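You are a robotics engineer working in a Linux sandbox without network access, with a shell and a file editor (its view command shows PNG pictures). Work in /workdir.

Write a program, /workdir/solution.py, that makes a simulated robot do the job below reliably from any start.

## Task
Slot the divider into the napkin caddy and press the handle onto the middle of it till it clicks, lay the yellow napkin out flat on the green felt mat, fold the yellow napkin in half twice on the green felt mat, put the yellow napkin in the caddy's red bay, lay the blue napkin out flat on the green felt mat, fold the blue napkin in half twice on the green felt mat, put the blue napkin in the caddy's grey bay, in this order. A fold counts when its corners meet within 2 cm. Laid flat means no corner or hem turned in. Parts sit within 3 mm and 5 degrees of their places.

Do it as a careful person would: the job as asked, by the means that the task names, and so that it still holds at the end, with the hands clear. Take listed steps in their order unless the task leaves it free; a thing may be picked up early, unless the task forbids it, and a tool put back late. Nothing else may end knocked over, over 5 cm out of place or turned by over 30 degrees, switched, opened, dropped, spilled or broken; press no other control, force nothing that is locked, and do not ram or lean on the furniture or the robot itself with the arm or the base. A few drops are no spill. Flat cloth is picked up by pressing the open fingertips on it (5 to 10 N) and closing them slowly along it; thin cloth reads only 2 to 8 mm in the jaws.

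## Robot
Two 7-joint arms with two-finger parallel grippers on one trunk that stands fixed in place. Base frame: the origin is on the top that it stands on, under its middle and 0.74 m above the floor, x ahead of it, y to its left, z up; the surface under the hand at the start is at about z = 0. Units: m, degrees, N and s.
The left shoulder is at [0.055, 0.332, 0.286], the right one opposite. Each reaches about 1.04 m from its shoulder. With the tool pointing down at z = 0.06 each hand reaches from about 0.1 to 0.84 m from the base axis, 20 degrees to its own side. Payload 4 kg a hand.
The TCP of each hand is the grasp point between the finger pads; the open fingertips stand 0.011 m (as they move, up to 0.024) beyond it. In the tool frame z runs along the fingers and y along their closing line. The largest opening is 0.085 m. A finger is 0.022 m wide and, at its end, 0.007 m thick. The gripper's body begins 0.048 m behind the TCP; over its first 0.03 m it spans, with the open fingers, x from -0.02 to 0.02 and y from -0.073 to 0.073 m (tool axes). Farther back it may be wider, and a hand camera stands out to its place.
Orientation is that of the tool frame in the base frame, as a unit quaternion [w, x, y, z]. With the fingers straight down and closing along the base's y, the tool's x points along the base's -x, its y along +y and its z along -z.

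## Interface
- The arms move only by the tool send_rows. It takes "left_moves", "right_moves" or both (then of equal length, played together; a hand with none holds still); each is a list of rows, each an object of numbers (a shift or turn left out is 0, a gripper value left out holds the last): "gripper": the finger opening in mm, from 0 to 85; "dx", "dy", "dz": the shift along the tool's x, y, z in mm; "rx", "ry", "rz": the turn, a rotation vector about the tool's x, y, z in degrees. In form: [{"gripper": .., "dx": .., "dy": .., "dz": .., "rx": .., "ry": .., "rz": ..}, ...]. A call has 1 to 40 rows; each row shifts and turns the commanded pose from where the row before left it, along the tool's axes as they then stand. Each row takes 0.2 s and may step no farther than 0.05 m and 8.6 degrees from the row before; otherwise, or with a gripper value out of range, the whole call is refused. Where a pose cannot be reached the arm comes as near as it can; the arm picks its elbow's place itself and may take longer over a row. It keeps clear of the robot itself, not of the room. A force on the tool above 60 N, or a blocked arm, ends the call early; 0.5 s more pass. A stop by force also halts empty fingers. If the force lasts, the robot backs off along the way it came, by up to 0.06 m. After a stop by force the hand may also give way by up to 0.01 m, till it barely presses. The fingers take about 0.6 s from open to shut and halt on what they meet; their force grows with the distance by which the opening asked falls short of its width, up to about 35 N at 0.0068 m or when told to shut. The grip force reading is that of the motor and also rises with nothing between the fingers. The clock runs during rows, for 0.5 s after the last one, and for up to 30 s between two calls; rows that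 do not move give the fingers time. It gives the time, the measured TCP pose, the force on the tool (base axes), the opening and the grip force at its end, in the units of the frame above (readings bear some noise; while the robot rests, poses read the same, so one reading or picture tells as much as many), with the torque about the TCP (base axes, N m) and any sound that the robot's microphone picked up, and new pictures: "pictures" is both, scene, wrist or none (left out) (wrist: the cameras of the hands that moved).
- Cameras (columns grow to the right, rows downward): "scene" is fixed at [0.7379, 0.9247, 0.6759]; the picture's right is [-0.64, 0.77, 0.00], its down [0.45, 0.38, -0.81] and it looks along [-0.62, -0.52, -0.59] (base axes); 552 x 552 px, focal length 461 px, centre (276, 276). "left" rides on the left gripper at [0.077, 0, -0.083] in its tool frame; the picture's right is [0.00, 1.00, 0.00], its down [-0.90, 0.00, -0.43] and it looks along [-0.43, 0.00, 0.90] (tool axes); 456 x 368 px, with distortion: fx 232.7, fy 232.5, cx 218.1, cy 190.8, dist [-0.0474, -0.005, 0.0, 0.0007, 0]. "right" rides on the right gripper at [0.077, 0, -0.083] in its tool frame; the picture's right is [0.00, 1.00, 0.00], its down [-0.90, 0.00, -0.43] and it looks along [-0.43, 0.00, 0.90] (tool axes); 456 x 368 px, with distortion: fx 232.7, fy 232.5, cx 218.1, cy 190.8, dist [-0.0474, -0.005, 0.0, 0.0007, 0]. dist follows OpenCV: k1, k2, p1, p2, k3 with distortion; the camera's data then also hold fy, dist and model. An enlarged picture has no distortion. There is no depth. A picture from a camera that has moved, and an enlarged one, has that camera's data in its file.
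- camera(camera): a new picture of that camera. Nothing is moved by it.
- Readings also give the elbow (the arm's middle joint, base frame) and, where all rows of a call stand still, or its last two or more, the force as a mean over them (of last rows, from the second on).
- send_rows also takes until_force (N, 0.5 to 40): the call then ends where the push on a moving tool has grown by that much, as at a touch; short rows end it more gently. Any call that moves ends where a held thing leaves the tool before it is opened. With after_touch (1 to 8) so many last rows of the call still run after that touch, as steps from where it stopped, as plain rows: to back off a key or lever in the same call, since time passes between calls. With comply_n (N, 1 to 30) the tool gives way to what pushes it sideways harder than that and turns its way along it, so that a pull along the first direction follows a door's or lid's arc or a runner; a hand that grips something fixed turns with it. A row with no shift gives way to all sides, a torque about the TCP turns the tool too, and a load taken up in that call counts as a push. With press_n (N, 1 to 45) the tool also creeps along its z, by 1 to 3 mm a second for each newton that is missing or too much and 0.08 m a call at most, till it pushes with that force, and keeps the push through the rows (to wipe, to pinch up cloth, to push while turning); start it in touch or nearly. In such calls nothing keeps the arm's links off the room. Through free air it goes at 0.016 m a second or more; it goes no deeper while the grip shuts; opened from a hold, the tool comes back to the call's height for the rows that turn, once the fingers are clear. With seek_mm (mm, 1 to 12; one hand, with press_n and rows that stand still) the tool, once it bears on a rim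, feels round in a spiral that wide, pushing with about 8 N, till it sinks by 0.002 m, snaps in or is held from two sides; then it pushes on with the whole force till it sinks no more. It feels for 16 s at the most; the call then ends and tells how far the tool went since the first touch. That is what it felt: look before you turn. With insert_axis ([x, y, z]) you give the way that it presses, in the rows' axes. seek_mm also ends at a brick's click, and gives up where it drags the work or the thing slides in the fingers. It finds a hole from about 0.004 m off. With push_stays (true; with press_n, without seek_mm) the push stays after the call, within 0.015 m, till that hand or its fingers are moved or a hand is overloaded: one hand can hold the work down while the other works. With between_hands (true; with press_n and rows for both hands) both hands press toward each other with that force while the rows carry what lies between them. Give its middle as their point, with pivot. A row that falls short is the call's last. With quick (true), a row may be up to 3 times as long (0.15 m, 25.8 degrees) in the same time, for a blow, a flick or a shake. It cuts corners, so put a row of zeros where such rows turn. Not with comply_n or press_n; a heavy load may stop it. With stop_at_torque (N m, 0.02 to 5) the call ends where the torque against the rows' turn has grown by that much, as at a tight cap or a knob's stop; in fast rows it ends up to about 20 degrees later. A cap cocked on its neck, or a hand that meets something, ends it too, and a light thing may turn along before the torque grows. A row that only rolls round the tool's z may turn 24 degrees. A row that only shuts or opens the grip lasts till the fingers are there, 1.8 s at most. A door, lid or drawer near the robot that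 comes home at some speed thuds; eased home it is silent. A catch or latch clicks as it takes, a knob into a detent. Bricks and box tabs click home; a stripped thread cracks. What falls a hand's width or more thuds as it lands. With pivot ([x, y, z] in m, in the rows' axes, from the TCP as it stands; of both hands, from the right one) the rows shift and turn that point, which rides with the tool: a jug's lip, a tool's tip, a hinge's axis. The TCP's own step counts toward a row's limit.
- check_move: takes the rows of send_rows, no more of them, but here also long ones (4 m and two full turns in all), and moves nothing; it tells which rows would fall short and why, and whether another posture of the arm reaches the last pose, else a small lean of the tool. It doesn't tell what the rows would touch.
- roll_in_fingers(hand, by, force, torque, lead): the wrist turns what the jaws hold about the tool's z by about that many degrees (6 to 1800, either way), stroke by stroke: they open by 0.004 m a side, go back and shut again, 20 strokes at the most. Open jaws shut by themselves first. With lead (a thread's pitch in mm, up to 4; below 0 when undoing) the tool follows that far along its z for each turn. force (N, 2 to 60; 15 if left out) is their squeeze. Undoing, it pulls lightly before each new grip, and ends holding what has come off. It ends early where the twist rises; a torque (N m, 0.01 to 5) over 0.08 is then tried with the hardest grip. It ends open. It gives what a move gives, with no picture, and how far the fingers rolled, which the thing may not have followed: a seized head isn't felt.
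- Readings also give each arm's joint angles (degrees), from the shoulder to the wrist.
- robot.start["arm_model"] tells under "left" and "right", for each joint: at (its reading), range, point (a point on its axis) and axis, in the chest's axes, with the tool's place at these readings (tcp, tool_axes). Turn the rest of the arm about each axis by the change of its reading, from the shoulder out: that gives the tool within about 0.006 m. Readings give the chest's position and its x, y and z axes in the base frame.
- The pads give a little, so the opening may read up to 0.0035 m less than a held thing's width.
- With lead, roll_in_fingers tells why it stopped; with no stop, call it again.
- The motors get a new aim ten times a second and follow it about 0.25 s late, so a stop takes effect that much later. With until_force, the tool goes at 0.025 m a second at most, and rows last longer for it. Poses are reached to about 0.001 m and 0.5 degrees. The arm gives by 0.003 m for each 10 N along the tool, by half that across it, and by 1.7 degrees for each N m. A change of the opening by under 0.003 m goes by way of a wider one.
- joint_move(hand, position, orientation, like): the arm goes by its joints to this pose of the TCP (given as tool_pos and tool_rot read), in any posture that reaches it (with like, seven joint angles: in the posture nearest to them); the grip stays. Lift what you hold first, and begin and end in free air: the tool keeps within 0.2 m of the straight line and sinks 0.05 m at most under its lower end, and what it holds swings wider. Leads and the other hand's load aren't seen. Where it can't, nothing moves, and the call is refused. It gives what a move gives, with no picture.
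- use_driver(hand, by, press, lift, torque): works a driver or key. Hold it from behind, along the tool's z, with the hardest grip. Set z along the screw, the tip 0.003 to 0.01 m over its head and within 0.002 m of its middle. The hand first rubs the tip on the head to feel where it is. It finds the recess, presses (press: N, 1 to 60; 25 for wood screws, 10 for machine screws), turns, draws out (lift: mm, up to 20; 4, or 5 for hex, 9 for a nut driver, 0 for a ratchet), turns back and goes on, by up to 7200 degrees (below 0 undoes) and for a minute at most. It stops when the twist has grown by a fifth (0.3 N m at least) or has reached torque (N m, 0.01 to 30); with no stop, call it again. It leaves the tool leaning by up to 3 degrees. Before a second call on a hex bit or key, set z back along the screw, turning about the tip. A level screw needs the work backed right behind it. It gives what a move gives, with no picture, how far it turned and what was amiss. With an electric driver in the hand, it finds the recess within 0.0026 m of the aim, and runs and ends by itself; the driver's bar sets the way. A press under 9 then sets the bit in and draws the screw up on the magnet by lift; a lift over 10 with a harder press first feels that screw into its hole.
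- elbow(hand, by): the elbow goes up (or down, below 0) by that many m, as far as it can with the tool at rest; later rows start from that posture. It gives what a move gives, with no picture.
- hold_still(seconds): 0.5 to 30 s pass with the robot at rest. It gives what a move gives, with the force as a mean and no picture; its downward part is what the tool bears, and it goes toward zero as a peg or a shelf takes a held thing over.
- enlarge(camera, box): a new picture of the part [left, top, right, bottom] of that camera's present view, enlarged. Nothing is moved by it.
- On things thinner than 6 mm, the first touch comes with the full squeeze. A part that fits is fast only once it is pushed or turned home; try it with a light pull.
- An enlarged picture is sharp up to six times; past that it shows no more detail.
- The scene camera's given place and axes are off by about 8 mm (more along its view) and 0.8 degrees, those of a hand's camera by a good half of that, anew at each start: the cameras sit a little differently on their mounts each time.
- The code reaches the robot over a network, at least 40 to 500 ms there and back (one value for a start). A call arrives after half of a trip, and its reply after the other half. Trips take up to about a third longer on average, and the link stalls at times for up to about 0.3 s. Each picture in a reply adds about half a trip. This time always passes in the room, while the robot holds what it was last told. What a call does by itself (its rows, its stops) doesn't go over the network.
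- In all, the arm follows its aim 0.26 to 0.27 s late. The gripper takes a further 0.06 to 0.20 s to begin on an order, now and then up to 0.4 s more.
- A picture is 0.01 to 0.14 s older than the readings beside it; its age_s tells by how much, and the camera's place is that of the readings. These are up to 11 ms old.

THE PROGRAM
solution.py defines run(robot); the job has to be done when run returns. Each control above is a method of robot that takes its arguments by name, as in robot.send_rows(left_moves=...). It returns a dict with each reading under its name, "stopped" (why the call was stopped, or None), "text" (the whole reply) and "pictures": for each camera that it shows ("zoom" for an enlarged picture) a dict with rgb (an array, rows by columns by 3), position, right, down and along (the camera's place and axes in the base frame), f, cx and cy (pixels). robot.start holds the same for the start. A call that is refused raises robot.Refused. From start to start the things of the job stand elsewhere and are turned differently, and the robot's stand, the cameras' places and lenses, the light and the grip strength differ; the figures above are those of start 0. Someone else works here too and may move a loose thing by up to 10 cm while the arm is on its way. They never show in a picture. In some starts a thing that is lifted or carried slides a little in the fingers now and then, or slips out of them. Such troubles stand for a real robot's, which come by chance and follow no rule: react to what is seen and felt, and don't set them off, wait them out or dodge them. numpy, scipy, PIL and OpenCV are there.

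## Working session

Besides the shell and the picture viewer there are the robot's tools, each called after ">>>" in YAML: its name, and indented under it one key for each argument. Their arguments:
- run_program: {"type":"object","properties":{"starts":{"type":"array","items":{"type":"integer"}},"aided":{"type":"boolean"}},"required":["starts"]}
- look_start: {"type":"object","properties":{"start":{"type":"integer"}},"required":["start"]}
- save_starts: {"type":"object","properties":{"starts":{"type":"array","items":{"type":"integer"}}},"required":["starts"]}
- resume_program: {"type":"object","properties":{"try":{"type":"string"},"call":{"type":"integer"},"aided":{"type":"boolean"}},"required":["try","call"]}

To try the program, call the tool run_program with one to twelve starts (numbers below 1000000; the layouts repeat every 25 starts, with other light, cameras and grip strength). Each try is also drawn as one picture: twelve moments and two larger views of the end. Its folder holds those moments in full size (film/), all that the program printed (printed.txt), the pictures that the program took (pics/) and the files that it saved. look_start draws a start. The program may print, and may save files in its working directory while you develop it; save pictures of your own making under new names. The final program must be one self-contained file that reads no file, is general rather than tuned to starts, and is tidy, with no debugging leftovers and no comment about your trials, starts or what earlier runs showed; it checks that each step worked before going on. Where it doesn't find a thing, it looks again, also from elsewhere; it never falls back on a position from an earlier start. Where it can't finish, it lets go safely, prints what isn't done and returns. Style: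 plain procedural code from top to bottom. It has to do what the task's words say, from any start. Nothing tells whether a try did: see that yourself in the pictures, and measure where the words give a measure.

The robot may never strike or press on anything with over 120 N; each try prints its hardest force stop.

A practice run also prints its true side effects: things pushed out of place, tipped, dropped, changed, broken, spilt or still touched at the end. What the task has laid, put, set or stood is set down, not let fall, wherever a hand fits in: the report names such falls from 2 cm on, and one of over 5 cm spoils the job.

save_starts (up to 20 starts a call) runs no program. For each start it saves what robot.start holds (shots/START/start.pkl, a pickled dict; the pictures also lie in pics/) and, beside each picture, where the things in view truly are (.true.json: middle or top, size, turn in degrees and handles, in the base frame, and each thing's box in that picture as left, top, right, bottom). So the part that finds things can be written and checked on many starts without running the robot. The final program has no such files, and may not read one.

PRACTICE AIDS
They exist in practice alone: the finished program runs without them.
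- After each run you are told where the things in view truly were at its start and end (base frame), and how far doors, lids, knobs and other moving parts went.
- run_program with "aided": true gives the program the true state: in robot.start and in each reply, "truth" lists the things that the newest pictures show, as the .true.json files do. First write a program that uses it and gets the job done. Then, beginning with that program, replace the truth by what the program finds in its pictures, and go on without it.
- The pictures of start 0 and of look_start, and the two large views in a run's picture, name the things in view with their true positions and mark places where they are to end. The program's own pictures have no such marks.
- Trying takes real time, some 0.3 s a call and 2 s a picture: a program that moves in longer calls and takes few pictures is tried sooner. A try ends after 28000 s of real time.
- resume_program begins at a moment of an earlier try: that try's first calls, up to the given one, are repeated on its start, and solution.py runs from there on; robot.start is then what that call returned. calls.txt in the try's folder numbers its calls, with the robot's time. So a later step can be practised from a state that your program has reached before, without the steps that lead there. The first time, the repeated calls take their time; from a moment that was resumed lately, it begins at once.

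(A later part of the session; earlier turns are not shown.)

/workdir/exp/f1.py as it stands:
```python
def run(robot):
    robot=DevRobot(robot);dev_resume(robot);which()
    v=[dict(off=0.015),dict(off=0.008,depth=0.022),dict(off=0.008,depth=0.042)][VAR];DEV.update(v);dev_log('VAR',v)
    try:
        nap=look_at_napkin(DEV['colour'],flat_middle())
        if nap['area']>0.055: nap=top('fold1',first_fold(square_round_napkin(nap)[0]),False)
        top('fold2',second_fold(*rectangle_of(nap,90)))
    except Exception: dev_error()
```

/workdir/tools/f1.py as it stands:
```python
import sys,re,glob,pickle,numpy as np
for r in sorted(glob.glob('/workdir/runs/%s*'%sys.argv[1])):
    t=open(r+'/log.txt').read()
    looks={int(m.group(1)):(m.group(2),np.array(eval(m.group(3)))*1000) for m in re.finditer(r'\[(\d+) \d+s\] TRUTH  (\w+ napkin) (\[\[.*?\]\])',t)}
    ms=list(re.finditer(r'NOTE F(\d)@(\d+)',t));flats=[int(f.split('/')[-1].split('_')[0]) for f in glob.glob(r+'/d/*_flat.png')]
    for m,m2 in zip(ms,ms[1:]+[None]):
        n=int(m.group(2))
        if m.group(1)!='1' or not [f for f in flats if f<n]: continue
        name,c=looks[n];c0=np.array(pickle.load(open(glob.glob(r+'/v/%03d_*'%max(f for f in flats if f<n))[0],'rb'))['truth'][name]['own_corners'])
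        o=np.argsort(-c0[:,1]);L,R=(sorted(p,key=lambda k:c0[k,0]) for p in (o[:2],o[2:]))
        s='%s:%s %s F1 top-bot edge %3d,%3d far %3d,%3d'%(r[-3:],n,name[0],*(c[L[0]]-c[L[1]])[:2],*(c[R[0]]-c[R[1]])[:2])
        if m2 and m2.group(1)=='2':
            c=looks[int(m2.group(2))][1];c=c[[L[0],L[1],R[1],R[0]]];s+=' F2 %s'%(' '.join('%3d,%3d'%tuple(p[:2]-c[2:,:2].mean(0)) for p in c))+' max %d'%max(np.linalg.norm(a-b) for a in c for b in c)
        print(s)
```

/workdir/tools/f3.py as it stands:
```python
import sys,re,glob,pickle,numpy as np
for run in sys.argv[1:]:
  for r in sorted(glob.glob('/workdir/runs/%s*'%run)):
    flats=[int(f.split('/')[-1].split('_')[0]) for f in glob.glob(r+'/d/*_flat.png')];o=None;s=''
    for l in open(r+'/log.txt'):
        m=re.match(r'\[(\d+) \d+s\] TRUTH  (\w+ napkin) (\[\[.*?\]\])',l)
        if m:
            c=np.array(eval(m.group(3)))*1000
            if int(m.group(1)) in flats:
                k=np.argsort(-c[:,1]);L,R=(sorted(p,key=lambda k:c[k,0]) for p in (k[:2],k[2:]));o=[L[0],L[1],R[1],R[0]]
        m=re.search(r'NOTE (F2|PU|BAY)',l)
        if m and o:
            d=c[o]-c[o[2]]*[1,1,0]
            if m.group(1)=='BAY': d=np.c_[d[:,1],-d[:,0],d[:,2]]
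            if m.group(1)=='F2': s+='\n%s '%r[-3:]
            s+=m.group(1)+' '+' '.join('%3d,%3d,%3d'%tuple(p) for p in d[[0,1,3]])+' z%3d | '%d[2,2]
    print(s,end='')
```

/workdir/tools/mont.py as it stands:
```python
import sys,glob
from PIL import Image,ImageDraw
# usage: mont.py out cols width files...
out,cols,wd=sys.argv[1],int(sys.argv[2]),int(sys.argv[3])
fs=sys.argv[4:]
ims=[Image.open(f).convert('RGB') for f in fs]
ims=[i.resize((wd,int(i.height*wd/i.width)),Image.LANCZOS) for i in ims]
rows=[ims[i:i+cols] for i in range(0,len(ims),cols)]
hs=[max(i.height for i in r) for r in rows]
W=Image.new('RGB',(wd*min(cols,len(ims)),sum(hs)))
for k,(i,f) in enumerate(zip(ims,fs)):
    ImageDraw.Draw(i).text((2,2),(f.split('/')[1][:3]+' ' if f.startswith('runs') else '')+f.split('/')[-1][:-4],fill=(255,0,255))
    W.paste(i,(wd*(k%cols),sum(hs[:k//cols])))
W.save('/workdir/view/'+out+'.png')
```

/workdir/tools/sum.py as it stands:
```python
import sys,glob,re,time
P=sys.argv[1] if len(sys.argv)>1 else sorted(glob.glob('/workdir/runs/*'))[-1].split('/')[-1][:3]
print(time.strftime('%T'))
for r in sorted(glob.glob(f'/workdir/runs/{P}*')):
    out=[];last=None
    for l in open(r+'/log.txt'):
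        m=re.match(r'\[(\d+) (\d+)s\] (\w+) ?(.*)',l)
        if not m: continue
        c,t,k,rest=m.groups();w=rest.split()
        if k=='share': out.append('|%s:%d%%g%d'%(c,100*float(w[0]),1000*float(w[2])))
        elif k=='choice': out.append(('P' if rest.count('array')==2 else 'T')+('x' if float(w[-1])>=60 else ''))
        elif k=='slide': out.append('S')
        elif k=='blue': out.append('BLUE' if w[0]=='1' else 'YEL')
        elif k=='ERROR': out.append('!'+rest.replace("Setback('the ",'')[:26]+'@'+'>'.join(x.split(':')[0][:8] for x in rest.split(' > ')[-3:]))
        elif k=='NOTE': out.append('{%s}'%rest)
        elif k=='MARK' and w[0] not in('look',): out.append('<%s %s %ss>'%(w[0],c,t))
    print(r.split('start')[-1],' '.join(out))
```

```bash
cd /workdir; grep -H "NOTE F2@" runs/07[23]*/log.txt | cut -c1-120; cat exp/go.py; ls exp; grep -n "DIVIDER\|HANDLE\|BAY_\|FLOOR\|CADDY_HALF" src/[123]*.py src/40_caddy.py | grep "=" | head -20; python3 tools/f3.py 072 073
```

```text
runs/072_start616/log.txt:[141 366s] NOTE F2@141 21
runs/072_start701/log.txt:[127 346s] NOTE F2@127 22
runs/072_start702/log.txt:[128 370s] NOTE F2@128 8
runs/072_start703/log.txt:[140 383s] NOTE F2@140 18
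runs/072_start704/log.txt:[190 490s] NOTE F2@190 32
runs/072_start707/log.txt:[166 427s] NOTE F2@166 11
runs/072_start709/log.txt:[136 363s] NOTE F2@136 13
runs/072_start713/log.txt:[149 390s] NOTE F2@149 21
runs/072_start713/log.txt:[191 478s] NOTE F2@191 143
runs/072_start718/log.txt:[145 363s] NOTE F2@145 17
runs/073_start806/log.txt:[177 483s] NOTE F2@177 15
runs/073_start812/log.txt:[107 287s] NOTE F2@107 13
runs/073_start814/log.txt:[143 376s] NOTE F2@143 14
runs/073_start814/log.txt:[188 470s] NOTE F2@188 238
runs/073_start815/log.txt:[140 345s] NOTE F2@140 11
runs/073_start817/log.txt:[134 363s] NOTE F2@134 25
runs/073_start819/log.txt:[138 374s] NOTE F2@138 18
runs/073_start820/log.txt:[146 364s] NOTE F2@146 14
runs/073_start822/log.txt:[161 450s] NOTE F2@161 16
runs/073_start823/log.txt:[184 461s] NOTE F2@184 15
def run(robot):
    robot=DevRobot(robot);dev_resume(robot)
    colour='blue' if 'memory blue' in STATE else 'yellow';DEV['until']=robot.start['t']+30
    try: fold_and_stow(colour);dev_mark('stowed')
    except Exception: dev_error()
all.py
c1.py
c2.py
c3.py
c4.py
common.py
e1.py
e10.py
e11.py
e12.py
e13.py
e14.py
e15.py
e2.py
e3.py
e4.py
e5.py
e6.py
e7.py
e8.py
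e9.py
f1.py
f2.py
f3.py
g1.py
g2.py
go.py
i1.py
old_cloth.py
old_common.py
old_fold.py
old_fold2.py
old_spread.py
p1.py
r1.py
r2.py
s1.py
s2.py
s3.py
s4.py
u1.py
src/30_survey.py:5:CADDY_HALF = np.array([0.185, 0.095, 0.02])
src/30_survey.py:6:DIVIDER_HALF = np.array([0.107, 0.0035, 0.035])
src/30_survey.py:7:HANDLE_HALF = np.array([0.045, 0.011, 0.011])
src/30_survey.py:8:BAY_HALF, BAY_MIDDLE, FLOOR, RIM = 0.0875, 0.0905, 0.006, 0.04
src/30_survey.py:31:    edges, inside = box_outline(CADDY_HALF, eye, wood_ends), CADDY_HALF - 0.007
src/30_survey.py:34:        middle[2] = (RIM if (eye - middle) @ outward > 0 else FLOOR) - CADDY_HALF[2]
src/30_survey.py:46:    a, b, _ = CADDY_HALF
src/30_survey.py:48:    floor = [(0, 0, a + 0.03, b + 0.03, -0.3), (BAY_MIDDLE, 0, BAY_HALF, BAY_HALF, 0.3)]
src/30_survey.py:49:    pose, score = find_shape(view, [("wood", RIM, rim), ("red", FLOOR, floor)], STATE["mat"][0], 0.45, cell=0.004)
src/40_caddy.py:4:DIVIDER_SEAT = np.array([0, 0, FLOOR + DIVIDER_HALF[2] - CADDY_HALF[2]]), turn("z", 90)
src/40_caddy.py:5:HANDLE_SEAT = np.array([0, 0, 0.057]), turn("z", 90)
src/40_caddy.py:8:ROUND_THE_HANDLE = np.array([0, 0, 0.016]), np.diag([1, -1, -1])
src/40_caddy.py:52:    plate = np.array([[x, 0, z] for x in np.linspace(-1, 1, 13) for z in np.linspace(-1, 1, 5)]) * DIVIDER_HALF
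src/40_caddy.py:54:    caddy = corners_of(STATE["caddy"], CADDY_HALF + 0.02)
src/40_caddy.py:80:    a, thick, b = DIVIDER_HALF
src/40_caddy.py:100:    a, b, high = HANDLE_HALF
src/40_caddy.py:102:    pose, score = find_shape(view, [("brown", FLOOR + 2 * high, pattern)], STATE["caddy"][0] - (0, 0.06, 0), 0.22, 180, 0.002)
src/40_caddy.py:109:    grid = level_grid((0, 0), 0.06, HANDLE_HALF[2] - 0.001, 0.0003)[120:-120]
src/40_caddy.py:112:    middle, around = (np.abs(grid[..., :2]) < HANDLE_HALF[:2] - 0.003).all(-1), np.abs(grid[..., 1]) > 0.017
src/40_caddy.py:151:    pose, view = look_closely("divider", pose, exact_divider, DIVIDER_HALF, 0.29)

616 F2   3,-10,  5   4,-16,  5  -5,  3,  5 z  5 | PU   4, -8,-19   4,-13,-21  -3,  2,-15 z-19 | BAY   4, -8,  9   5, -9,  8  -5,  0,  7 z  7 | 
701 F2   2, -9, 17   3,-17,  6  -6,  3,  4 z  4 | PU   9, -9, -5   5,-15,-10  -5,  2, -5 z -9 | BAY   6,-11, 18   6,-13,  8  -5,  4,  7 z  9 | 
702 F2  -3, -1,  6  -2, -8,  6  -8, -3,  4 z  5 | PU  -1, -1,-14  -1, -6,-16  -7, -2,-12 z-17 | BAY   1, -5, 10   2, -8,  9  -7, -4,  8 z  9 | 
703 F2   1,  0,  4   6,-13,  5  -6,  1,  4 z  4 | PU   4, -3,-12   6,-13,-13  -7, -1,-10 z-12 | BAY   3, -5,  8   6,-13,  8  -6,  2,  8 z  7 | 
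704 F2   1, 22,  9   6, 13, 17   1, 32,  4 z  4 | PU   5, 16,-13  13,  9,-11   1, 26,-17 z-16 | BAY  -4, 18, 10   4,  9, 17  -4, 25,  7 z  7 | 
707 F2  -3,  3,  4   6, -3,  7  -1,  2,  4 z  4 | PU   0,  1,-21   5, -2,-30  -1,  3,-27 z-29 | BAY  -8,  7, 12  -1,  4, 11 -10,  6,  7 z  7 | 
709 F2  -4,  9,  8   3, -2,  4  -7,  5,  4 z  3 | PU   6, 10,-10   2, -2,-21  -4,  9,-15 z-21 | BAY  -9, 13, 12   0,  2,  7 -11, 10,  7 z  7 | 
713 F2   0, -3,  8   4,-19,  5  -7,  0,  4 z  5 | PU   5, -3, -8   7,-18,-11  -6,  0, -9 z-13 | BAY  -2,  1, 22   4,-14, 20 -43,-39,  7 z  7 | 
713 F2   8,143,  5 -10,125,  5 -36,  7,  4 z  4 | 
718 F2  -3, -3,  6   0,-16,  9  -8, -1,  4 z  5 | PU   1, -4, -7   6,-15, -8  -7, -2, -7 z-12 | BAY   1, -5, 11   4,-14, 12  -8, -1,  7 z  7 | 
806 F2  -8,  1, 12  -7, -9,  5 -15,  4,  4 z  4 | PU   9,  1,-19  -1, -8,-26 -12,  6,-19 z-35 | BAY   2, -5, 25   0, -8, 10 -15,  3,  7 z  7 | 
812 F2  -6, -1, 16  -1, -7,  8  -8, -1,  4 z  4 | PU   5,  0,-10   3, -6,-19 -13, -1,-20 z-23 | BAY  -6, -5, 18   0, -8,  9  -8, -2,  7 z  7 | 
814 F2  -9,  2,  6  -4, -8,  7 -13,  3,  4 z  4 | PU   7,  3,-41   6, -4,-45 -10,  5,-29 z-50 | BAY  28,-10,  8  22, -7,  7 -22,  5,  7 z  7 | 
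814 F2 125,203,  4 114, 55,  5  74,131,  5 z  4 | 
815 F2  -7,  5,  4   0, -4,  6  -1,  3,  4 z  4 | PU   4,  4,-10   6, -3,-18   0,  3,-21 z-22 | BAY  -8,  3,  9   1, -3,  9  -6,  1,  7 z  7 | 
817 F2  -6, 14, 11  -7, 13,  8 -21, 14,  4 z  4 | PU  -2, 14,  0  -3, 14, -2 -20, 15, -1 z-11 | BAY  -6, 13, 17  -4, 13, 11 -22, 15,  7 z  7 | 
819 F2  -9,  6,  6  -2,-11,  7 -10,  3,  4 z  4 | PU  -3,  5, -7  -1,-10,-13  -9,  3,-14 z-18 | BAY  -8,  4, 11  -2, -9, 11 -10,  2,  7 z  7 | 
820 F2  -9,  0, 15  -6, -5,  5 -12,  4,  4 z  4 | PU   0, -1,  3  -3, -5, -7  -9,  2, -4 z-11 | BAY  -7, -2, 18  -4, -5,  8 -10,  4,  7 z  7 | 
822 F2  -3,  4,  4   5, -9, 10  -2,  2,  4 z  4 | PU  10,  5,-21  13, -6,-29   0,  4,-31 z-32 | BAY   5,  5, 21   9,-12, 13  -4, -2,  8 z  7 | 
823 F2 -12, 10,  6  -7,  1,  6  -9, 10,  4 z  3 | 
```

```bash
cd /workdir; ls runs/073_start806/d | tail -n 12; F=""; for s in 806 812 820 822; do F="$F $(ls runs/073_start$s/d/*_pushed.png | head -1) $(ls runs/073_start$s/d/*_hang.png | awk -F/ -v n=$(ls runs/073_start$s/d/*_pushed.png | head -1 | xargs basename | cut -c1-3) '{if (substr($4,1,3)+0>n+0) {print; exit}}') $(ls runs/073_start$s/d/*_laid.png | head -1) $(ls runs/073_start$s/d/*_bay.png | head -1)"; done; python3 tools/mont.py a 4 330 $F
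```

```text
167_shut.png
169_strip.png
171_half.png
177_fold2.png
185_half.png
188_half.png
189_pushed.png
192_half.png
196_shut.png
199_hang.png
203_laid.png
208_bay.png
```

View /workdir/view/a.png

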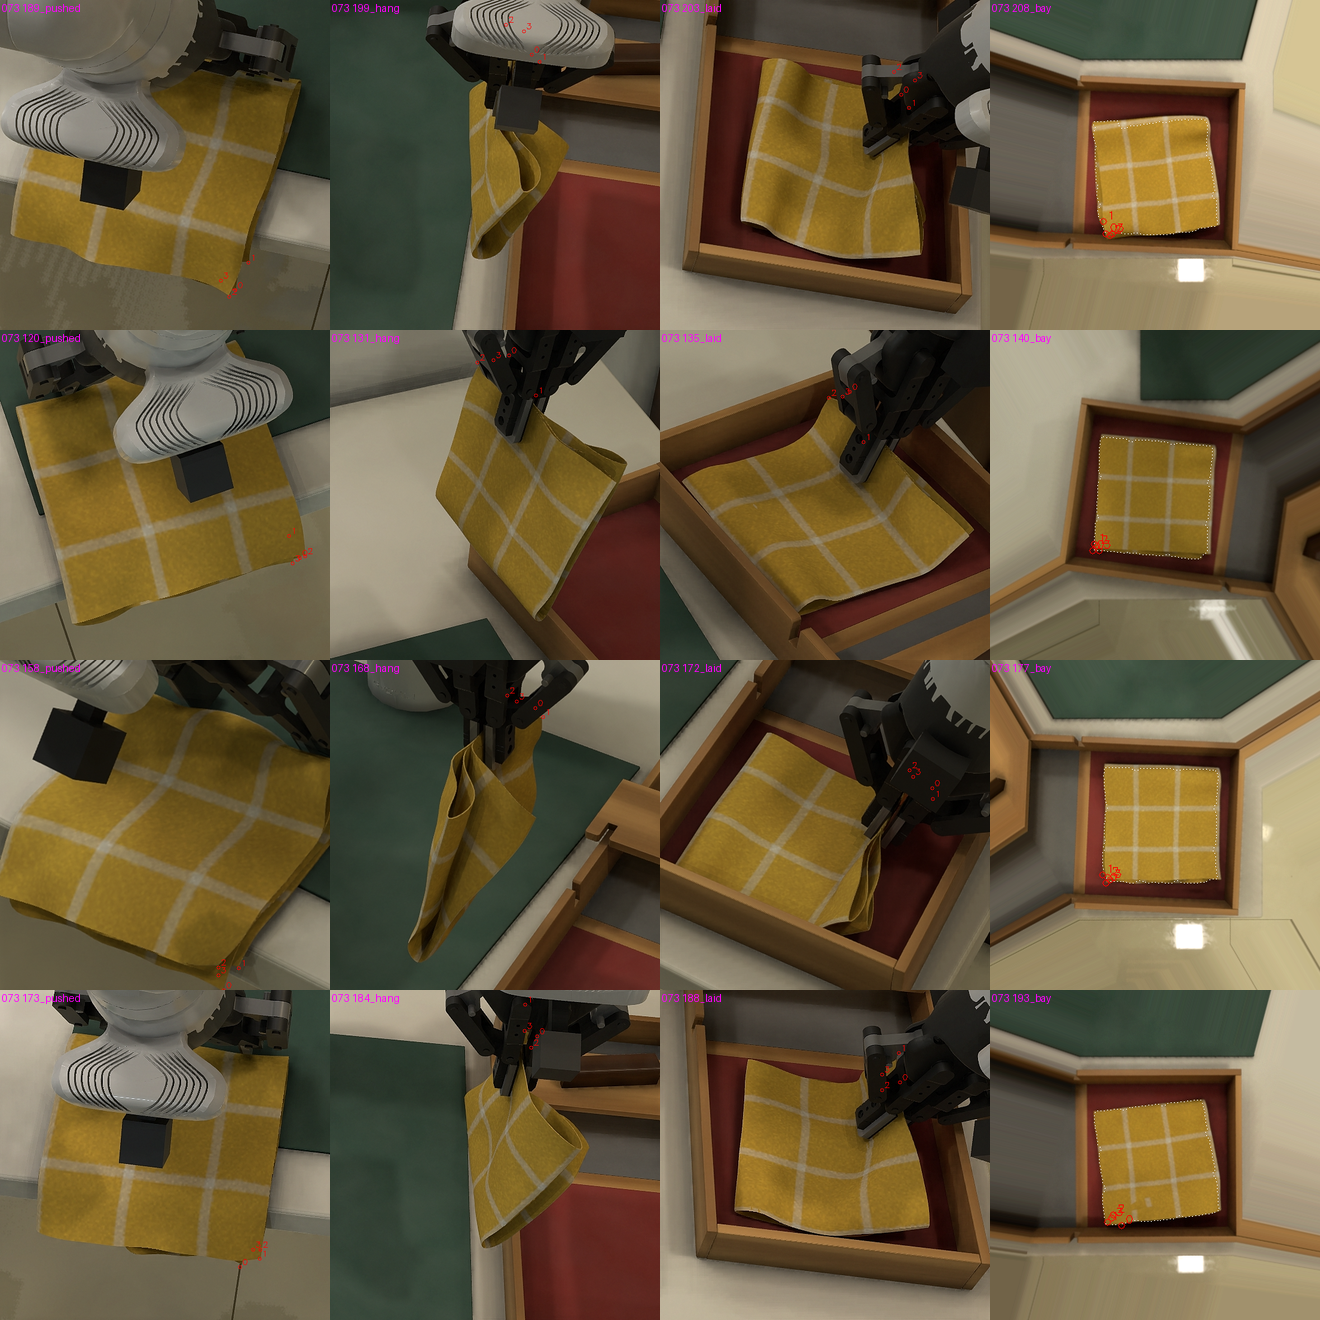

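```bash
cd /workdir; cat tools/ed.py; python3 tools/f1.py 072; python3 tools/f1.py 073; grep -h "NOTE depth" runs/07[0123]*/log.txt | awk '{print $5}' | tr '\n' ' '; python3 tools/sum.py 073 | sed 's/|[0-9]*:/|/g; s/!TimeoutError.*//; s/{[ab] [^}]*}//g' | cut -c1-700
```

```text
def sub(f,*pairs):
    s=open(f).read()
    for a,b in zip(pairs[::2],pairs[1::2]):
        assert s.count(a)==1,(f,a,s.count(a))
        s=s.replace(a,b)
    open(f,'w').write(s)
def between(f,a,b,new):
    s=open(f).read();i=s.index(a);j=s.index(b,i);open(f,'w').write(s[:i]+new+s[j:])
616:127 y F1 top-bot edge   1,  5 far   3,  3 F2   5,-11   6,-17   2, -1  -2,  1 max 21
701:113 y F1 top-bot edge  13,  9 far   4,  3 F2   5,-10   6,-18   3, -1  -3,  1 max 22
702:114 y F1 top-bot edge   2,  7 far  12,  1 F2   1,  0   2, -6   4,  1  -4, -1 max 8
703:126 y F1 top-bot edge   0, 12 far   6,  2 F2   4,  0   9,-13   3,  0  -3,  0 max 18
704:176 y F1 top-bot edge  -8,  9 far -14, 20 F2   0,  6   5, -3   0,-16   0, 16 max 32
707:151 y F1 top-bot edge  -7,  4 far  -2, -1 F2  -2,  2   6, -4   0, -1   0,  1 max 11
709:122 y F1 top-bot edge   2, 12 far  -4, -7 F2   0,  6   6, -4   3, -2  -3,  2 max 13
713:135 y F1 top-bot edge   2, 14 far   5,  2 F2   3, -3   7,-19   3,  0  -3,  0 max 21
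718:130 y F1 top-bot edge   2, 13 far   6,  2 F2   1, -2   4,-15   4,  0  -4,  0 max 17
806:162 y F1 top-bot edge   9, 10 far   6,  0 F2   0, -1   0,-11   7, -2  -7,  2 max 15
812:93 y F1 top-bot edge   3,  8 far  11, -5 F2  -2,  0   3, -6   4,  0  -4,  0 max 13
814:129 y F1 top-bot edge   1,  8 far  12, -6 F2  -2,  0   2, -9   6, -1  -6,  1 max 14
815:125 y F1 top-bot edge  -1,  9 far  -1,  2 F2  -6,  3   0, -5   0, -1   0,  1 max 11
817:120 y F1 top-bot edge   5, -2 far  12,  6 F2   4,  7   3,  6  10, -7 -10,  7 max 25
819:124 y F1 top-bot edge   6, 13 far   4,  0 F2  -4,  4   3,-12   5, -1  -5,  1 max 18
820:132 y F1 top-bot edge  16,  9 far   5,  1 F2  -3, -2   0, -7   6, -2  -6,  2 max 14
822:147 y F1 top-bot edge  -3, 16 far  -2, -2 F2  -2,  3   6,-10   1, -1  -1,  1 max 16
823:170 y F1 top-bot edge   4,  9 far   1,  0 F2  -7,  5  -2, -4   4, -5  -4,  5 max 15
29 25 25 33 31 28 24 29 27 27 25 27 31 27 22 24 20 21 23 20 18 23 21 23 23 22 23 16 22 21 22 21 02:47:51
806 |28%g202 T |45%g154 P |52%g164 P |53%g159 P |52%g171 P |36%g198 T !Setback('stopped in row 3 @trail>move>play |38%g208 P |85%g29 S |98%g12 S |97%g7 S |99%g5   {F1@162 9 17} {rect 276 131 g4} {depth 23} {W 0.0018} {end 6 -2 135} {F2@177 15} {rect 141 135 g6 b7} {ov 17 -1 10 10} {end -12 -1 135} {ov 25 13 34 24} {end 12 -3 136} {PU 21 ov 25 13 34 24} {end 3 -3 136} {W 0.0032} {H 41 0.0032} <hang 199 528s> {L 47} {BAY 26} {rect 134 139 g7 b8} 
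808 |31%g180 T |35%g215 P |50%g169 P |90%g39 S |97%g19 S |99%g16 S |99%g15 S |98%g18 S |99%g16 P |94%g18 S |99%g17 S |98%g17 S |99%g16 S |99%g17 S |98%g17 S |100%g16 P !Setback('stopped in row 17@shift>move>play 
811 |29%g197 P |34%g182 T {again 0.001} |39%g167 P |48%g174 P |75%g47 S |80%g43 S |83%g42 S |84%g41 S |83%g41 P !Setback('stopped in row 4 @spread_b>move>play !right hand fell short of i@Setback(>clear_ha>play |80%g49 P {again 0.001 0.0011} !right hand has no cloth') @spread_b>pinch>check_ho |80%g50 P |82%g40 S |83%g40 S |85%g39 S 
812 |24%g213 T |37%g198 P |65%g104 P |91%g26 S |97%g6   {F1@93 10 20} {rect 275 133 g5} {depth 23} {W 0.0021} {end 2 -1 132} {F2@107 13} {rect 139 135 g5 b7} {ov 23 10 23 23} {end 1 -5 131} {ov 24 11 29 27} {end 8 -6 132} {PU 20 ov 24 11 29 27} {end 0 -6 132} {W 0.0029} {H 51 0.0029} <hang 131 336s> {L 46} {BAY 13} {rect 137 135 g4 b7} 
814 |30%g198 T |35%g185 T |39%g169 P |54%g166 Px P |91%g20 S |96%g9 S |97%g10 S |98%g5 S |98%g6   {F1@129 8 20} {rect 274 131 g7} {depth 22} {W 0.002} {end 8 2 135} {F2@143 14} {rect 142 135 g5 b8} {ov 18 0 10 14} {end -13 -8 144} {ov 28 9 28 28} {end 5 6 124} {ov 16 2 23 22} {end 10 9 128} {PU 24 ov 12 2 19 18} {end -1 1 147} {W 0.0036} {H 47 0.0033} <hang 168 422s> {L 44} {BAY 52} {rect 105 135 g10 b21} {F2@188 238} {rect 154 234 g75 b18} {rect 154 234 g75} |42%g179 P 
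815 |29%g194 T {again 0.0007} |37%g124 P |64%g153 P |89%g20 S |97%g10 S |96%g9 S |96%g6 S |97%g5   {F1@125 2 10} {rect 273 135 g4} {depth 23} {W 0.0021} {end 11 6 135} {F2@140 11} {rect 138 137 g4 b10} {ov 15 16 20 16} {end 2 -1 145} {ov 20 21 26 24} {end 11 0 146} {PU 13 ov 20 20 26 24} {end 2 0 146} {W 0.0033} {H 21 0.0025} <hang 162 383s> {L 13} {BAY 10} {rect 138 138 g3 b10} 
817 |23%g217 T |33%g213 P |47%g151 P |89%g23 S |98%g9 S |96%g10 S |98%g4 S |99%g3   {F1@120 5 18} {rect 277 131 g3} {depth 16} {W 0.0022} {end 15 -8 134} {F2@134 25} {rect 137 134 g6 b3} {ov 30 10 29 27} {end 6 -5 135} {PU 26 ov 30 10 28 27} {end 0 -5 135} {W 0.0031} {H 46 0.0029} <hang 154 405s> {L 33} {BAY 26} {rect 136 133 g7 b3} 
819 |29%g178 T |36%g154 P |53%g151 P |54%g146 P |93%g27 S |97%g12 S |97%g8 S |98%g6   {F1@124 5 14} {rect 275 135 g4} {depth 22} {W 0.0019} {end 4 1 134} {F2@138 18} {rect 139 137 g5 b8} {ov 23 14 16 21} {end 0 -5 137} {ov 28 19 25 27} {end 12 -5 138} {PU 16 ov 28 19 25 27} {end 4 -5 138} {W 0.0038} {H 35 0.003} <hang 161 419s> {L 42} {BAY 14} {rect 139 133 g4 b8} 
820 |25%g194 T |49%g165 P |51%g159 P |54%g149 P |96%g12 S |97%g9 S |96%g9 S |97%g7 S |99%g8   {F1@132 5 24} {rect 275 131 g10} {depth 21} {W 0.002} {end 8 0 136} {F2@146 14} {rect 140 135 g6 b6} {ov 10 -1 4 6} {end -3 10 140} {ov 20 11 20 17} {end 15 13 139} {PU 14 ov 20 11 20 17} {end 5 14 139} {W 0.0035} {H 27 0.0035} <hang 168 403s> {L 27} {BAY 13} {rect 138 136 g4 b7} 
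821 |23%g213 T |33%g194 P |31%g209 T |34%g179 T |35%g190 P |44%g140 P |73%g77 P !Setback('stopped in row 22@spread_b>move>play |48%g178 P {again 0.0013} |47%g162 T |31%g218 T 
822 |27%g202 T |38%g179 P |38%g123 T |50%g143 P {again 0.0013} |59%g170 P |85%g32 S |96%g12 S |96%g11 S |94%g13 S |98%g6   {F1@147 2 16} {rect 274 134 g5} {depth 22} {W 0.0021} {end 9 -3 134} {F2@161 16} {rect 140 135 g6 b14} {ov 22 14 13 17} {end -4 -2 134} {ov 26 24 13 14} {end 14 0 131} {PU 16 ov 26 23 13 13} {end 5 0 131} {W 0.0037} {H 43 0.0038} <hang 184 498s> {L 44} {BAY 19} {rect 139 136 g4 b11} 
823 |29%g188 T |37%g151 P |45%g133 P |51%g171 T |59%g120 P {again 0.0009} |52%g180 P {again 0.0001} |89%g21 S |96%g9 S |96%g10 S |95%g9 S |98%g4   {F1@170 1 12} {rect 276 135 g4} {depth 21} {W 0.0024} {end 19 0 136} {F2@184 15} {rect 143 136 g7 b17} {rect 143 136 g7} |25%g198 T 
```

```bash
cd /workdir; for s in 806 812 814 815 817 819 820 822 823; do echo $s $(grep -h "NOTE b " runs/073_start$s/log.txt | cut -d' ' -f5-) $(grep -h "plan first_fold" runs/073_start$s/log.txt | cut -d' ' -f6-); done; grep -h "first_fold" runs/073_start819/calls.log | cut -c1-200; python3 tools/mont.py a 3 440 runs/073_start819/d/*_laya.png runs/073_start819/d/*_layb.png runs/073_start819/d/*_fold1.png runs/073_start822/d/*_laya.png runs/073_start822/d/*_layb.png $(ls runs/073_start822/d/*_shut.png | head -1)
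```

```text
806 0:-248,2 1:-242,2 2:30,-1 3:21,-11 [[90, 0, -6], [0, 0, 0]] [[90, 0, 0], [0, -8, 0]]
812 0:-250,0 1:-239,-3 2:25,-1 3:22,-9 [[91, 0, -6], [0, 0, 0]] [[91, 0, 0], [0, -8, 10]]
814 0:-250,3 1:-238,-3 2:24,-1 3:22,-9 [[90, 0, -6], [0, 0, 0]] [[90, 0, 0], [0, -8, 0]]
815 0:-249,4 1:-248,3 2:30,-10 3:26,0 [[89, 0, -6], [0, 0, 0]] [[89, 0, 0], [0, -8, 0]]
817 0:-262,-9 1:-250,-3 2:21,0 3:16,3 [[89, 0, 0], [0, 0, 0]] [[89, 0, 0], [0, -8, 0]]
819 0:-249,1 1:-245,1 2:27,0 3:20,-14 [[89, 0, -6], [0, 0, 0]] [[89, 0, 0], [0, -8, 10]]
820 0:-252,1 1:-248,-1 2:26,-1 3:10,-11 [[89, 0, -6], [0, 0, 0]] [[89, 0, 0], [0, -8, 0]]
822 0:33,-16 1:26,0 2:-245,0 3:-243,1 [[89, 0, -6], [0, 0, 0]] [[89, 0, 0], [0, -8, 10]]
823 0:25,-6 1:26,2 2:-250,3 3:-251,2 [[90, 0, -6], [0, 0, 0]] [[90, 0, 0], [0, -8, 10]]
114 314.0 first_fold>pinch>shut [5] {'press_n': 6} L 251.2,508.7,29.0 w2.2 F-0.2,0.9,5.5 j31/6 R 249.2,274.0,28.4 w4.2 F0.7,0.7,6.4 j61/-20  
115 320.3 advance>first_fold>move [27]  L 421.9,468.9,145.8 w2.0 F-0.4,0.2,0.3 j23/-5 R 193.3,452.5,137.5 w2.1 F-0.5,0.3,-0.4 j55/-14  
116 324.7 advance>first_fold>move [18]  L 421.4,303.6,40.6 w2.0 F-0.2,-0.9,0.6 j33/-4 R 191.4,299.2,36.1 w2.1 F-0.2,-0.3,-0.5 j56/-4  
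118 327.4 advance>first_fold>move [7]  L 421.1,278.1,39.5 w2.0 F-0.2,0.8,0.0 j34/-2 R 192.6,274.1,36.7 w2.1 F-0.4,0.4,0.6 j55/-4  
120 329.4 first_fold>let_go>set_grip [2]  L 421.0,278.2,39.5 w27.8 F0.7,0.8,-0.3 j34/-2 R 192.3,274.1,36.3 w27.9 F0.2,0.2,0.9 j55/-4  
121 331.7 first_fold>let_go>move [7]  L 423.2,253.9,95.7 w27.8 F-0.3,-0.2,0.8 j26/-3 R 193.4,251.8,92.9 w27.9 F0.7,1.1,-0.4 j46/-6  
```

View /workdir/view/a.png

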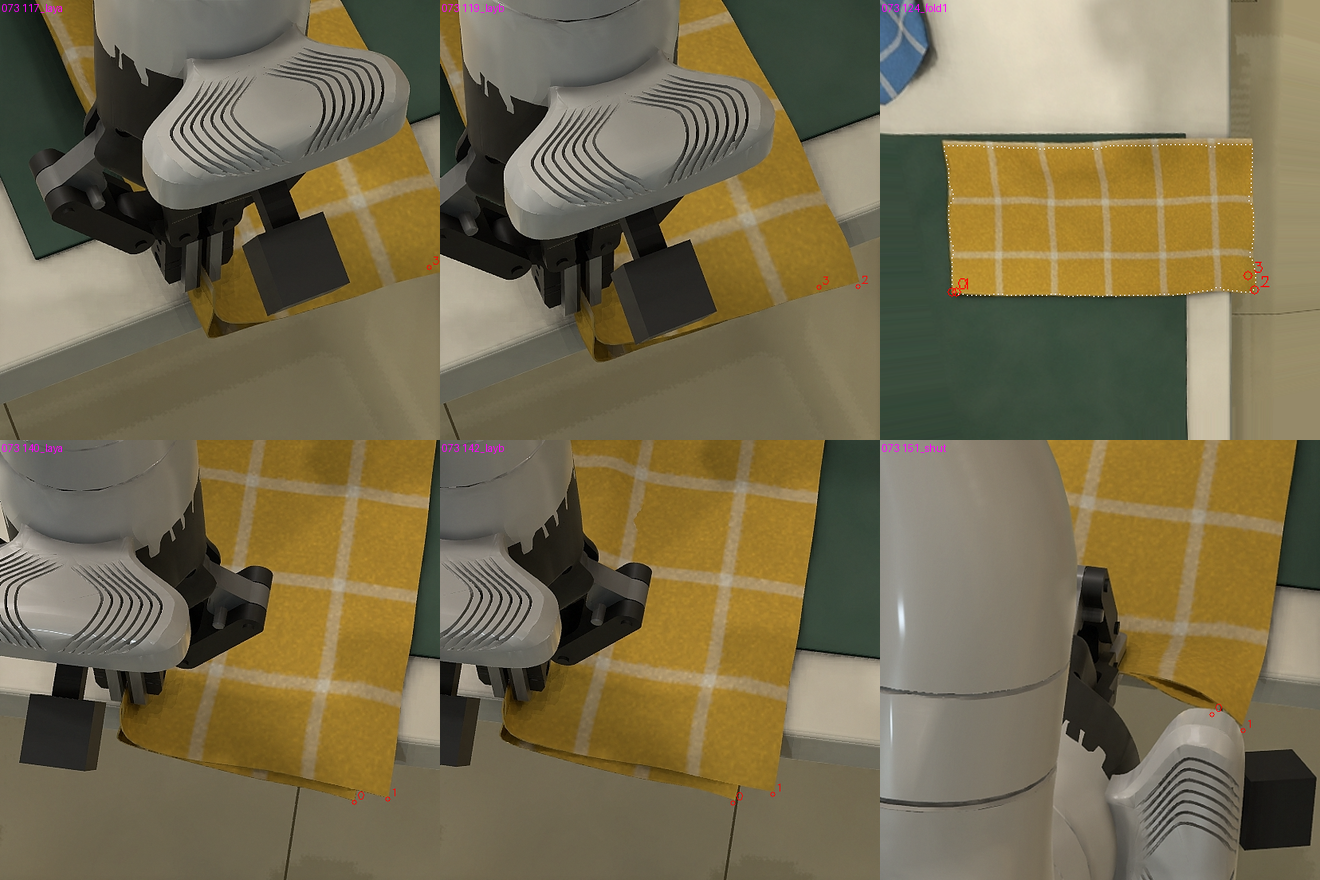

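```bash
cd /workdir; for r in 066 067 068 069 070 071 072; do f=$(ls -d runs/${r}_* | head -1); echo "== $r"; grep -A9 "^def first_fold" $f/solution.py | grep "wanted\|places = \|pinch(" | cut -c1-220; python3 tools/f1.py $r 2>/dev/null | while read a b c d rest; do s=${a%%:*}; echo "$s $(echo $rest | cut -c1-22 | sed 's/F.*//') $(grep -h 'plan first_fold' runs/${r}_start$s/log.txt | head -1 | grep -o '\[\[[^]]*\]' | tr '\n' ' ') $(grep -h 'first_fold>pinch' runs/${r}_start$s/calls.log | grep -v press_down | grep -v touch_down | grep -o ' w[0-9.]*' | head -2 | tr -d '\n')"; done; done
```

```text
== 066
    places = [(middle, MAT_TOP, line), (middle, 0.07, line), (middle, 0.145, line)] + [(hem + (ahead, 0), z, 90) for ahead, z in FOLDING_ARC]
    wanted = {hand: [stance(xy + sign * (SIDE / 2 - (0.019 if i else 0.017)) * toward(yaw), z, yaw) for i, (xy, z, yaw) in enumerate(places)]
    ways = planned(wanted, [(0, 15, 0), (5, 15, 10)] + [(10, 20, 20)] * 4 + [(8, 20, 15), (5, 20, 10), (8, 20, 10), (8, 20, 15)])
    pinch(ways, 50)
== 067
    places = [(middle, MAT_TOP, line), (middle, 0.07, line), (middle, 0.145, line)] + [(hem + (ahead, 0), z, 90) for ahead, z in FOLDING_ARC]
    wanted = {hand: [stance(xy + sign * (SIDE / 2 - (0.019 if i else 0.017)) * toward(yaw), z, yaw) for i, (xy, z, yaw) in enumerate(places)]
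    ways = planned(wanted, [(0, 15, 0), (5, 15, 10)] + [(10, 20, 20)] * 4 + [(8, 20, 15), (5, 20, 10), (8, 20, 10), (8, 20, 15)])
    pinch(ways, 50)
500 edge 6, 3 far -2, 2  [[86, 0, -6] [[86, 0, 0]   w2.7 w2.0
500 edge -4, -2 far -1, 3  [[86, 0, -6] [[86, 0, 0]   w2.7 w2.0
502 edge -5, -1 far -3, -4 [[89, 0, -6] [[89, 0, 0]   w2.0 w2.3
502 edge -8, -2 far -2, 5  [[89, 0, -6] [[89, 0, 0]   w2.0 w2.3
506 edge 28, 13 far 0, 19  [[89, 0, -6] [[89, 0, 0]   w2.0 w2.1
506 edge -6, -1 far -3, 3  [[89, 0, -6] [[89, 0, 0]   w2.0 w2.1
506 edge -8, -1 far -7, -6 [[89, 0, -6] [[89, 0, 0]   w2.0 w2.1
507 edge -4,-12 far 14,-14 [[91, 0, 0] [[91, 0, 0]   w2.5 w2.5
509 edge 18, 17 far -4, 16 [[90, 0, -6] [[90, 0, 0]   w2.7 w2.1
509 edge -7, -1 far 1, 7  [[90, 0, -6] [[90, 0, 0]   w2.7 w2.1
510 edge 13, 13 far -3, 14 [[89, 0, -6] [[89, 0, 0]   w3.1 w1.9
510 edge -8, -8 far -13,-1 [[89, 0, -6] [[89, 0, 0]   w3.1 w1.9
512 edge -10, 2 far 1, 7  [[90, 0, -6] [[90, 0, 0]   w1.9 w2.1
512 edge -10, -3 far 2, 7  [[90, 0, -6] [[90, 0, 0]   w1.9 w2.1
514 edge -7, 4 far -7, 2  [[89, 0, -6] [[89, 0, 0]   w2.0 w2.3
514 edge 0, 1 far -3, -4  [[89, 0, -6] [[89, 0, 0]   w2.0 w2.3
520 edge -12, 2 far -4, 7  [[90, 0, -6] [[90, 0, 0]   w1.8 w2.1
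523 edge 0, 5 far -2, 8  [[90, 0, -6] [[90, 0, 0]   w2.0 w2.5
523 edge 0, 4 far -10, 7  [[90, 0, -6] [[90, 0, 0]   w2.0 w2.5
523 edge -4, -1 far -1, -4 [[90, 0, -6] [[90, 0, 0]   w2.0 w2.5
== 068
    places = [(middle, z, line, 0) for z in (MAT_TOP, 0.07, 0.15)] + [((middle + hem) / 2 + (0, 0.025), 0.155, 45, 12)]
    wanted = {hand: [stance(xy + sign * (SIDE / 2 - (0.019 if i else 0.017)) * toward(yaw), z, yaw, (0, lean * (sign < 0)))
    ways = planned(wanted, [(0, 15, 0), (5, 15, 10)] + [(10, 20, 20)] * 5 + [(8, 20, 15), (5, 20, 10), (8, 20, 10), (8, 20, 15)])
    pinch(ways, 50)
503 edge 5, 13 far -2, 1  [[89, 0, -6] [[89, 0, 0]   w2.0 w1.8
507 edge 0, 8 far 8, -1  [[90, 0, 0] [[90, 0, 0]   w1.8 w2.4
512 edge -3, 4 far -3, 1  [[91, 0, -6] [[91, 0, 0]   w2.0 w1.8
514 edge 1, 10 far 6, 3  [[89, 0, -6] [[89, 0, 0]   w4.5 w1.8
520 edge 3, 3 far 9, 1  [[87, 0, -6] [[87, 0, 0]   w2.4 w2.3
523 edge 8, 13 far 2, 1  [[89, 0, -6] [[89, 0, 0]   w3.8 w2.6
== 069
    places = [(middle, z, line, 0) for z in (MAT_TOP, 0.07, 0.15)] + [((middle + hem) / 2 + (0, 0.025), 0.155, 45, 12)]
    wanted = {hand: [stance(xy + sign * (SIDE / 2 - (0.019 if i else 0.017)) * toward(yaw), z, yaw, (0, lean * (sign < 0)))
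        wanted["left"][i][:3] += change
== 070
    places = [(middle, z, line, 0) for z in (MAT_TOP, 0.07, 0.15)] + [((middle + hem) / 2 + (0, 0.025), 0.155, 45, 12)]
    wanted = {hand: [stance(xy + sign * (SIDE / 2 - (0.019 if i else 0.017)) * toward(yaw), z, yaw, (0, lean * (sign < 0)))
        wanted["left"][i][:3] += change
== 071
    places = [(middle, z, line, 0) for z in (MAT_TOP, 0.07, 0.15)] + [((middle + hem) / 2 + (0, 0.025), 0.155, 45, 12)]
    wanted = {hand: [stance(xy + sign * (SIDE / 2 - (0.019 if i else 0.017)) * toward(yaw), z, yaw, (0, lean * (sign < 0)))
        wanted["left"][i][:3] += change
600 edge -8, 8 far -9, -7  [[89, 0, -6] [[89, 0, 0]   w2.1 w5.3
600 edge 10, 14 far 10, -5 [[89, 0, -6] [[89, 0, 0]   w2.1 w5.3
601 edge 11, 12 far 1, -2 [[87, 0, -6] [[87, 0, 0]   w2.0 w2.3
603 edge 1, 9 far -4, -3  [[90, 0, -6] [[90, 0, 0]   w4.4 w3.6
603 edge -8, 11 far -1, 1  [[90, 0, -6] [[90, 0, 0]   w4.4 w3.6
603 edge 3, 12 far 5, 0  [[90, 0, -6] [[90, 0, 0]   w4.4 w3.6
604 edge 5, 17 far 5, 2  [[80, -1, -6] [[80, 0, 0]   w3.8 w2.0
605 edge -1, 4 far 6, 1  [[90, 0, -6] [[90, 0, 0]   w2.4 w2.1
605 edge 14, 6 far 15, -8 [[90, 0, -6] [[90, 0, 0]   w2.4 w2.1
609 edge 4, 11 far 1, 3  [[90, 0, -6] [[90, 0, 0]   w1.8 w2.0
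609 edge -2, 14 far -5, -1 [[90, 0, -6] [[90, 0, 0]   w1.8 w2.0
611 edge 10, 13 far -5, 3 [[91, 0, -6] [[91, 0, 0]   w2.2 w1.9
611 edge 1, 21 far 2, -1 [[91, 0, -6] [[91, 0, 0]   w2.2 w1.9
613 edge 16, 12 far 8, -2 [[90, 0, -6] [[90, 0, 0]   w4.2 w1.9
613 edge 4, 11 far 9, 5  [[90, 0, -6] [[90, 0, 0]   w4.2 w1.9
618 edge 4, 9 far -3, -4 [[90, 0, -6] [[90, 0, 0]   w4.4 w3.2
618 edge 12, 11 far 10, 2  [[90, 0, -6] [[90, 0, 0]   w4.4 w3.2
619 edge 3, -7 far 5, 3  [[89, 0, -6] [[89, 0, 0]   w3.9 w1.9
619 edge 15, 15 far -3, -1 [[89, 0, -6] [[89, 0, 0]   w3.9 w1.9
624 edge 5, 14 far 11, -1  [[90, 0, -6] [[90, 0, 0]   w4.0 w2.4
624 edge -9, 4 far -5, -4  [[90, 0, -6] [[90, 0, 0]   w4.0 w2.4
== 072
    places = [(middle, z, line, 0) for z in (MAT_TOP, 0.07, 0.15)] + [((middle + hem) / 2 + (0, 0.025), 0.155, 45, 12)]
    wanted = {hand: [stance(xy + sign * (SIDE / 2 - inset - 0.002 * (i > 0)) * toward(yaw), z, yaw, (0, lean * (sign < 0)))
    ways = planned(wanted, [(0, 15, 0), (5, 15, 10)] + [(10, 20, 20)] * 5 + [(8, 20, 15), (5, 20, 10), (8, 20, 10), (8, 20, 15)])
    pinch(ways, 50)
616 edge 1, 5 far 3, 3  [[89, 0, -6] [[89, 0, 0]   w1.6 w2.5
701 edge 13, 9 far 4, 3  [[87, 0, -6] [[87, 0, 0]   w2.0 w2.1
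702 edge 2, 7 far 12, 1  [[91, 0, -6] [[91, 0, 0]   w2.0 w2.4
703 edge 0, 12 far 6, 2  [[90, 0, -6] [[90, 0, 0]   w2.7 w2.5
704 edge -8, 9 far -14, 20 [[89, 0, -6] [[89, 0, 0]   w1.8 w2.5
707 edge -7, 4 far -2, -1  [[90, 0, 0] [[90, 0, 0]   w2.4 w2.1
709 edge 2, 12 far -4, -7  [[90, 0, -6] [[90, 0, 0]   w1.8 w4.4
713 edge 2, 14 far 5, 2  [[91, 0, -6] [[91, 0, 0]   w2.0 w1.9
718 edge 2, 13 far 6, 2  [[89, 0, -6] [[89, 0, 0]   w1.6 w2.0
```

```bash
cd /workdir; for r in 069 070 071; do f=$(ls -d runs/${r}_* | head -1); echo "== $r"; grep -A16 "^def first_fold" $f/solution.py | grep -B2 -A1 "change" | cut -c1-220; grep "^FOLDING_ARC" $f/solution.py; done; cat tools/f1.py; grep -c . runs/073_start819/log.txt; grep -h "TRUTH" runs/073_start819/log.txt | sed -n '8,14p' | cut -c1-220
```

```text
== 069
    wanted = {hand: [stance(xy + sign * (SIDE / 2 - (0.019 if i else 0.017)) * toward(yaw), z, yaw, (0, lean * (sign < 0)))
                     for i, (xy, z, yaw, lean) in enumerate(places)] for hand, sign in zip(HANDS, (1, -1))}
    for i, change in ((0, (-0.002, 0, 0)), (-3, (0, 0, -0.004)), (-2, (0, -0.005, -0.005)), (-1, (0, -0.005, 0))):
        wanted["left"][i][:3] += change
    ways = planned(wanted, [(0, 15, 0), (5, 15, 10)] + [(10, 20, 20)] * 5 + [(8, 20, 15), (5, 20, 10), (8, 20, 10), (8, 20, 15)])
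FOLDING_ARC = [(-0.06, 0.125), (0, 0.107), (0.05, 0.082), (0.09, 0.045), (0.116, 0.014), (0.14, 0.014), (0.14, 0.07)]
== 070
    wanted = {hand: [stance(xy + sign * (SIDE / 2 - (0.019 if i else 0.017)) * toward(yaw), z, yaw, (0, lean * (sign < 0)))
                     for i, (xy, z, yaw, lean) in enumerate(places)] for hand, sign in zip(HANDS, (1, -1))}
    for i, change in ((0, (-0.002, 0, 0)), (-3, (0, 0, -0.004)), (-2, (0, -0.005, -0.005)), (-1, (0, -0.005, 0))):
        wanted["left"][i][:3] += change
    ways = planned(wanted, [(0, 15, 0), (5, 15, 10)] + [(10, 20, 20)] * 5 + [(8, 20, 15), (5, 20, 10), (8, 20, 10), (8, 20, 15)])
FOLDING_ARC = [(-0.06, 0.125), (0, 0.107), (0.05, 0.082), (0.09, 0.045), (0.116, 0.014), (0.14, 0.014), (0.14, 0.07)]
== 071
    wanted = {hand: [stance(xy + sign * (SIDE / 2 - (0.019 if i else 0.017)) * toward(yaw), z, yaw, (0, lean * (sign < 0)))
                     for i, (xy, z, yaw, lean) in enumerate(places)] for hand, sign in zip(HANDS, (1, -1))}
    for i, change in ((0, (-0.002, 0, 0)), (-3, (0, 0, -0.004)), (-2, (0, -0.005, -0.005)), (-1, (0, -0.005, 0))):
        wanted["left"][i][:3] += change
    ways = planned(wanted, [(0, 15, 0), (5, 15, 10)] + [(10, 20, 20)] * 5 + [(8, 20, 15), (5, 20, 10), (8, 20, 10), (8, 20, 15)])
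FOLDING_ARC = [(-0.06, 0.125), (0, 0.107), (0.05, 0.082), (0.09, 0.045), (0.116, 0.014), (0.14, 0.014), (0.14, 0.07)]
import sys,re,glob,pickle,numpy as np
for r in sorted(glob.glob('/workdir/runs/%s*'%sys.argv[1])):
    t=open(r+'/log.txt').read()
    looks={int(m.group(1)):(m.group(2),np.array(eval(m.group(3)))*1000) for m in re.finditer(r'\[(\d+) \d+s\] TRUTH  (\w+ napkin) (\[\[.*?\]\])',t)}
    ms=list(re.finditer(r'NOTE F(\d)@(\d+)',t));flats=[int(f.split('/')[-1].split('_')[0]) for f in glob.glob(r+'/d/*_flat.png')]
    for m,m2 in zip(ms,ms[1:]+[None]):
        n=int(m.group(2))
        if m.group(1)!='1' or not [f for f in flats if f<n]: continue
        name,c=looks[n];c0=np.array(pickle.load(open(glob.glob(r+'/v/%03d_*'%max(f for f in flats if f<n))[0],'rb'))['truth'][name]['own_corners'])
        o=np.argsort(-c0[:,1]);L,R=(sorted(p,key=lambda k:c0[k,0]) for p in (o[:2],o[2:]))
        s='%s:%s %s F1 top-bot edge %3d,%3d far %3d,%3d'%(r[-3:],n,name[0],*(c[L[0]]-c[L[1]])[:2],*(c[R[0]]-c[R[1]])[:2])
        if m2 and m2.group(1)=='2':
            c=looks[int(m2.group(2))][1];c=c[[L[0],L[1],R[1],R[0]]];s+=' F2 %s'%(' '.join('%3d,%3d'%tuple(p[:2]-c[2:,:2].mean(0)) for p in c))+' max %d'%max(np.linalg.norm(a-b) for a in c for b in c)
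        print(s)
81
[110 296s] TRUTH  yellow napkin [[0.389, 0.254, 0.003], [0.115, 0.259, 0.008], [0.111, 0.532, 0.004], [0.387, 0.524, 0.005]] 0.99 0.011 [0.25, 0.392, 0.004]
[124 336s] TRUTH  yellow napkin [[0.172, 0.396, 0.004], [0.176, 0.396, 0.008], [0.447, 0.394, -0.011], [0.441, 0.381, -0.012]] 0.49 0.02 [0.31, 0.33, 0.005]
[132 360s] TRUTH HALF yellow napkin [[0.367, 0.397, 0.004], [0.358, 0.399, 0.004], [0.22, 0.39, 0.154], [0.217, 0.378, 0.148]] 0.33 0.159 [0.257, 0.329, 0.053]
[138 374s] TRUTH  yellow napkin [[0.368, 0.396, 0.004], [0.358, 0.399, 0.004], [0.359, 0.402, 0.006], [0.366, 0.385, 0.007]] 0.26 0.026 [0.301, 0.331, 0.006]
[147 390s] TRUTH HALF yellow napkin [[0.445, 0.388, -0.004], [0.436, 0.392, -0.001], [0.438, 0.395, 0.002], [0.443, 0.378, 0.001]] 0.26 0.021 [0.376, 0.328, 0.006]
[150 393s] TRUTH HALF yellow napkin [[0.45, 0.389, -0.017], [0.441, 0.392, -0.013], [0.447, 0.395, -0.007], [0.449, 0.379, -0.013]] 0.26 0.02 [0.387, 0.328, 0.004]
[152 397s] TRUTH  yellow napkin [[0.45, 0.389, -0.018], [0.441, 0.392, -0.014], [0.447, 0.394, -0.007], [0.449, 0.379, -0.013]] 0.27 0.02 [0.387, 0.328, 0.004]
```

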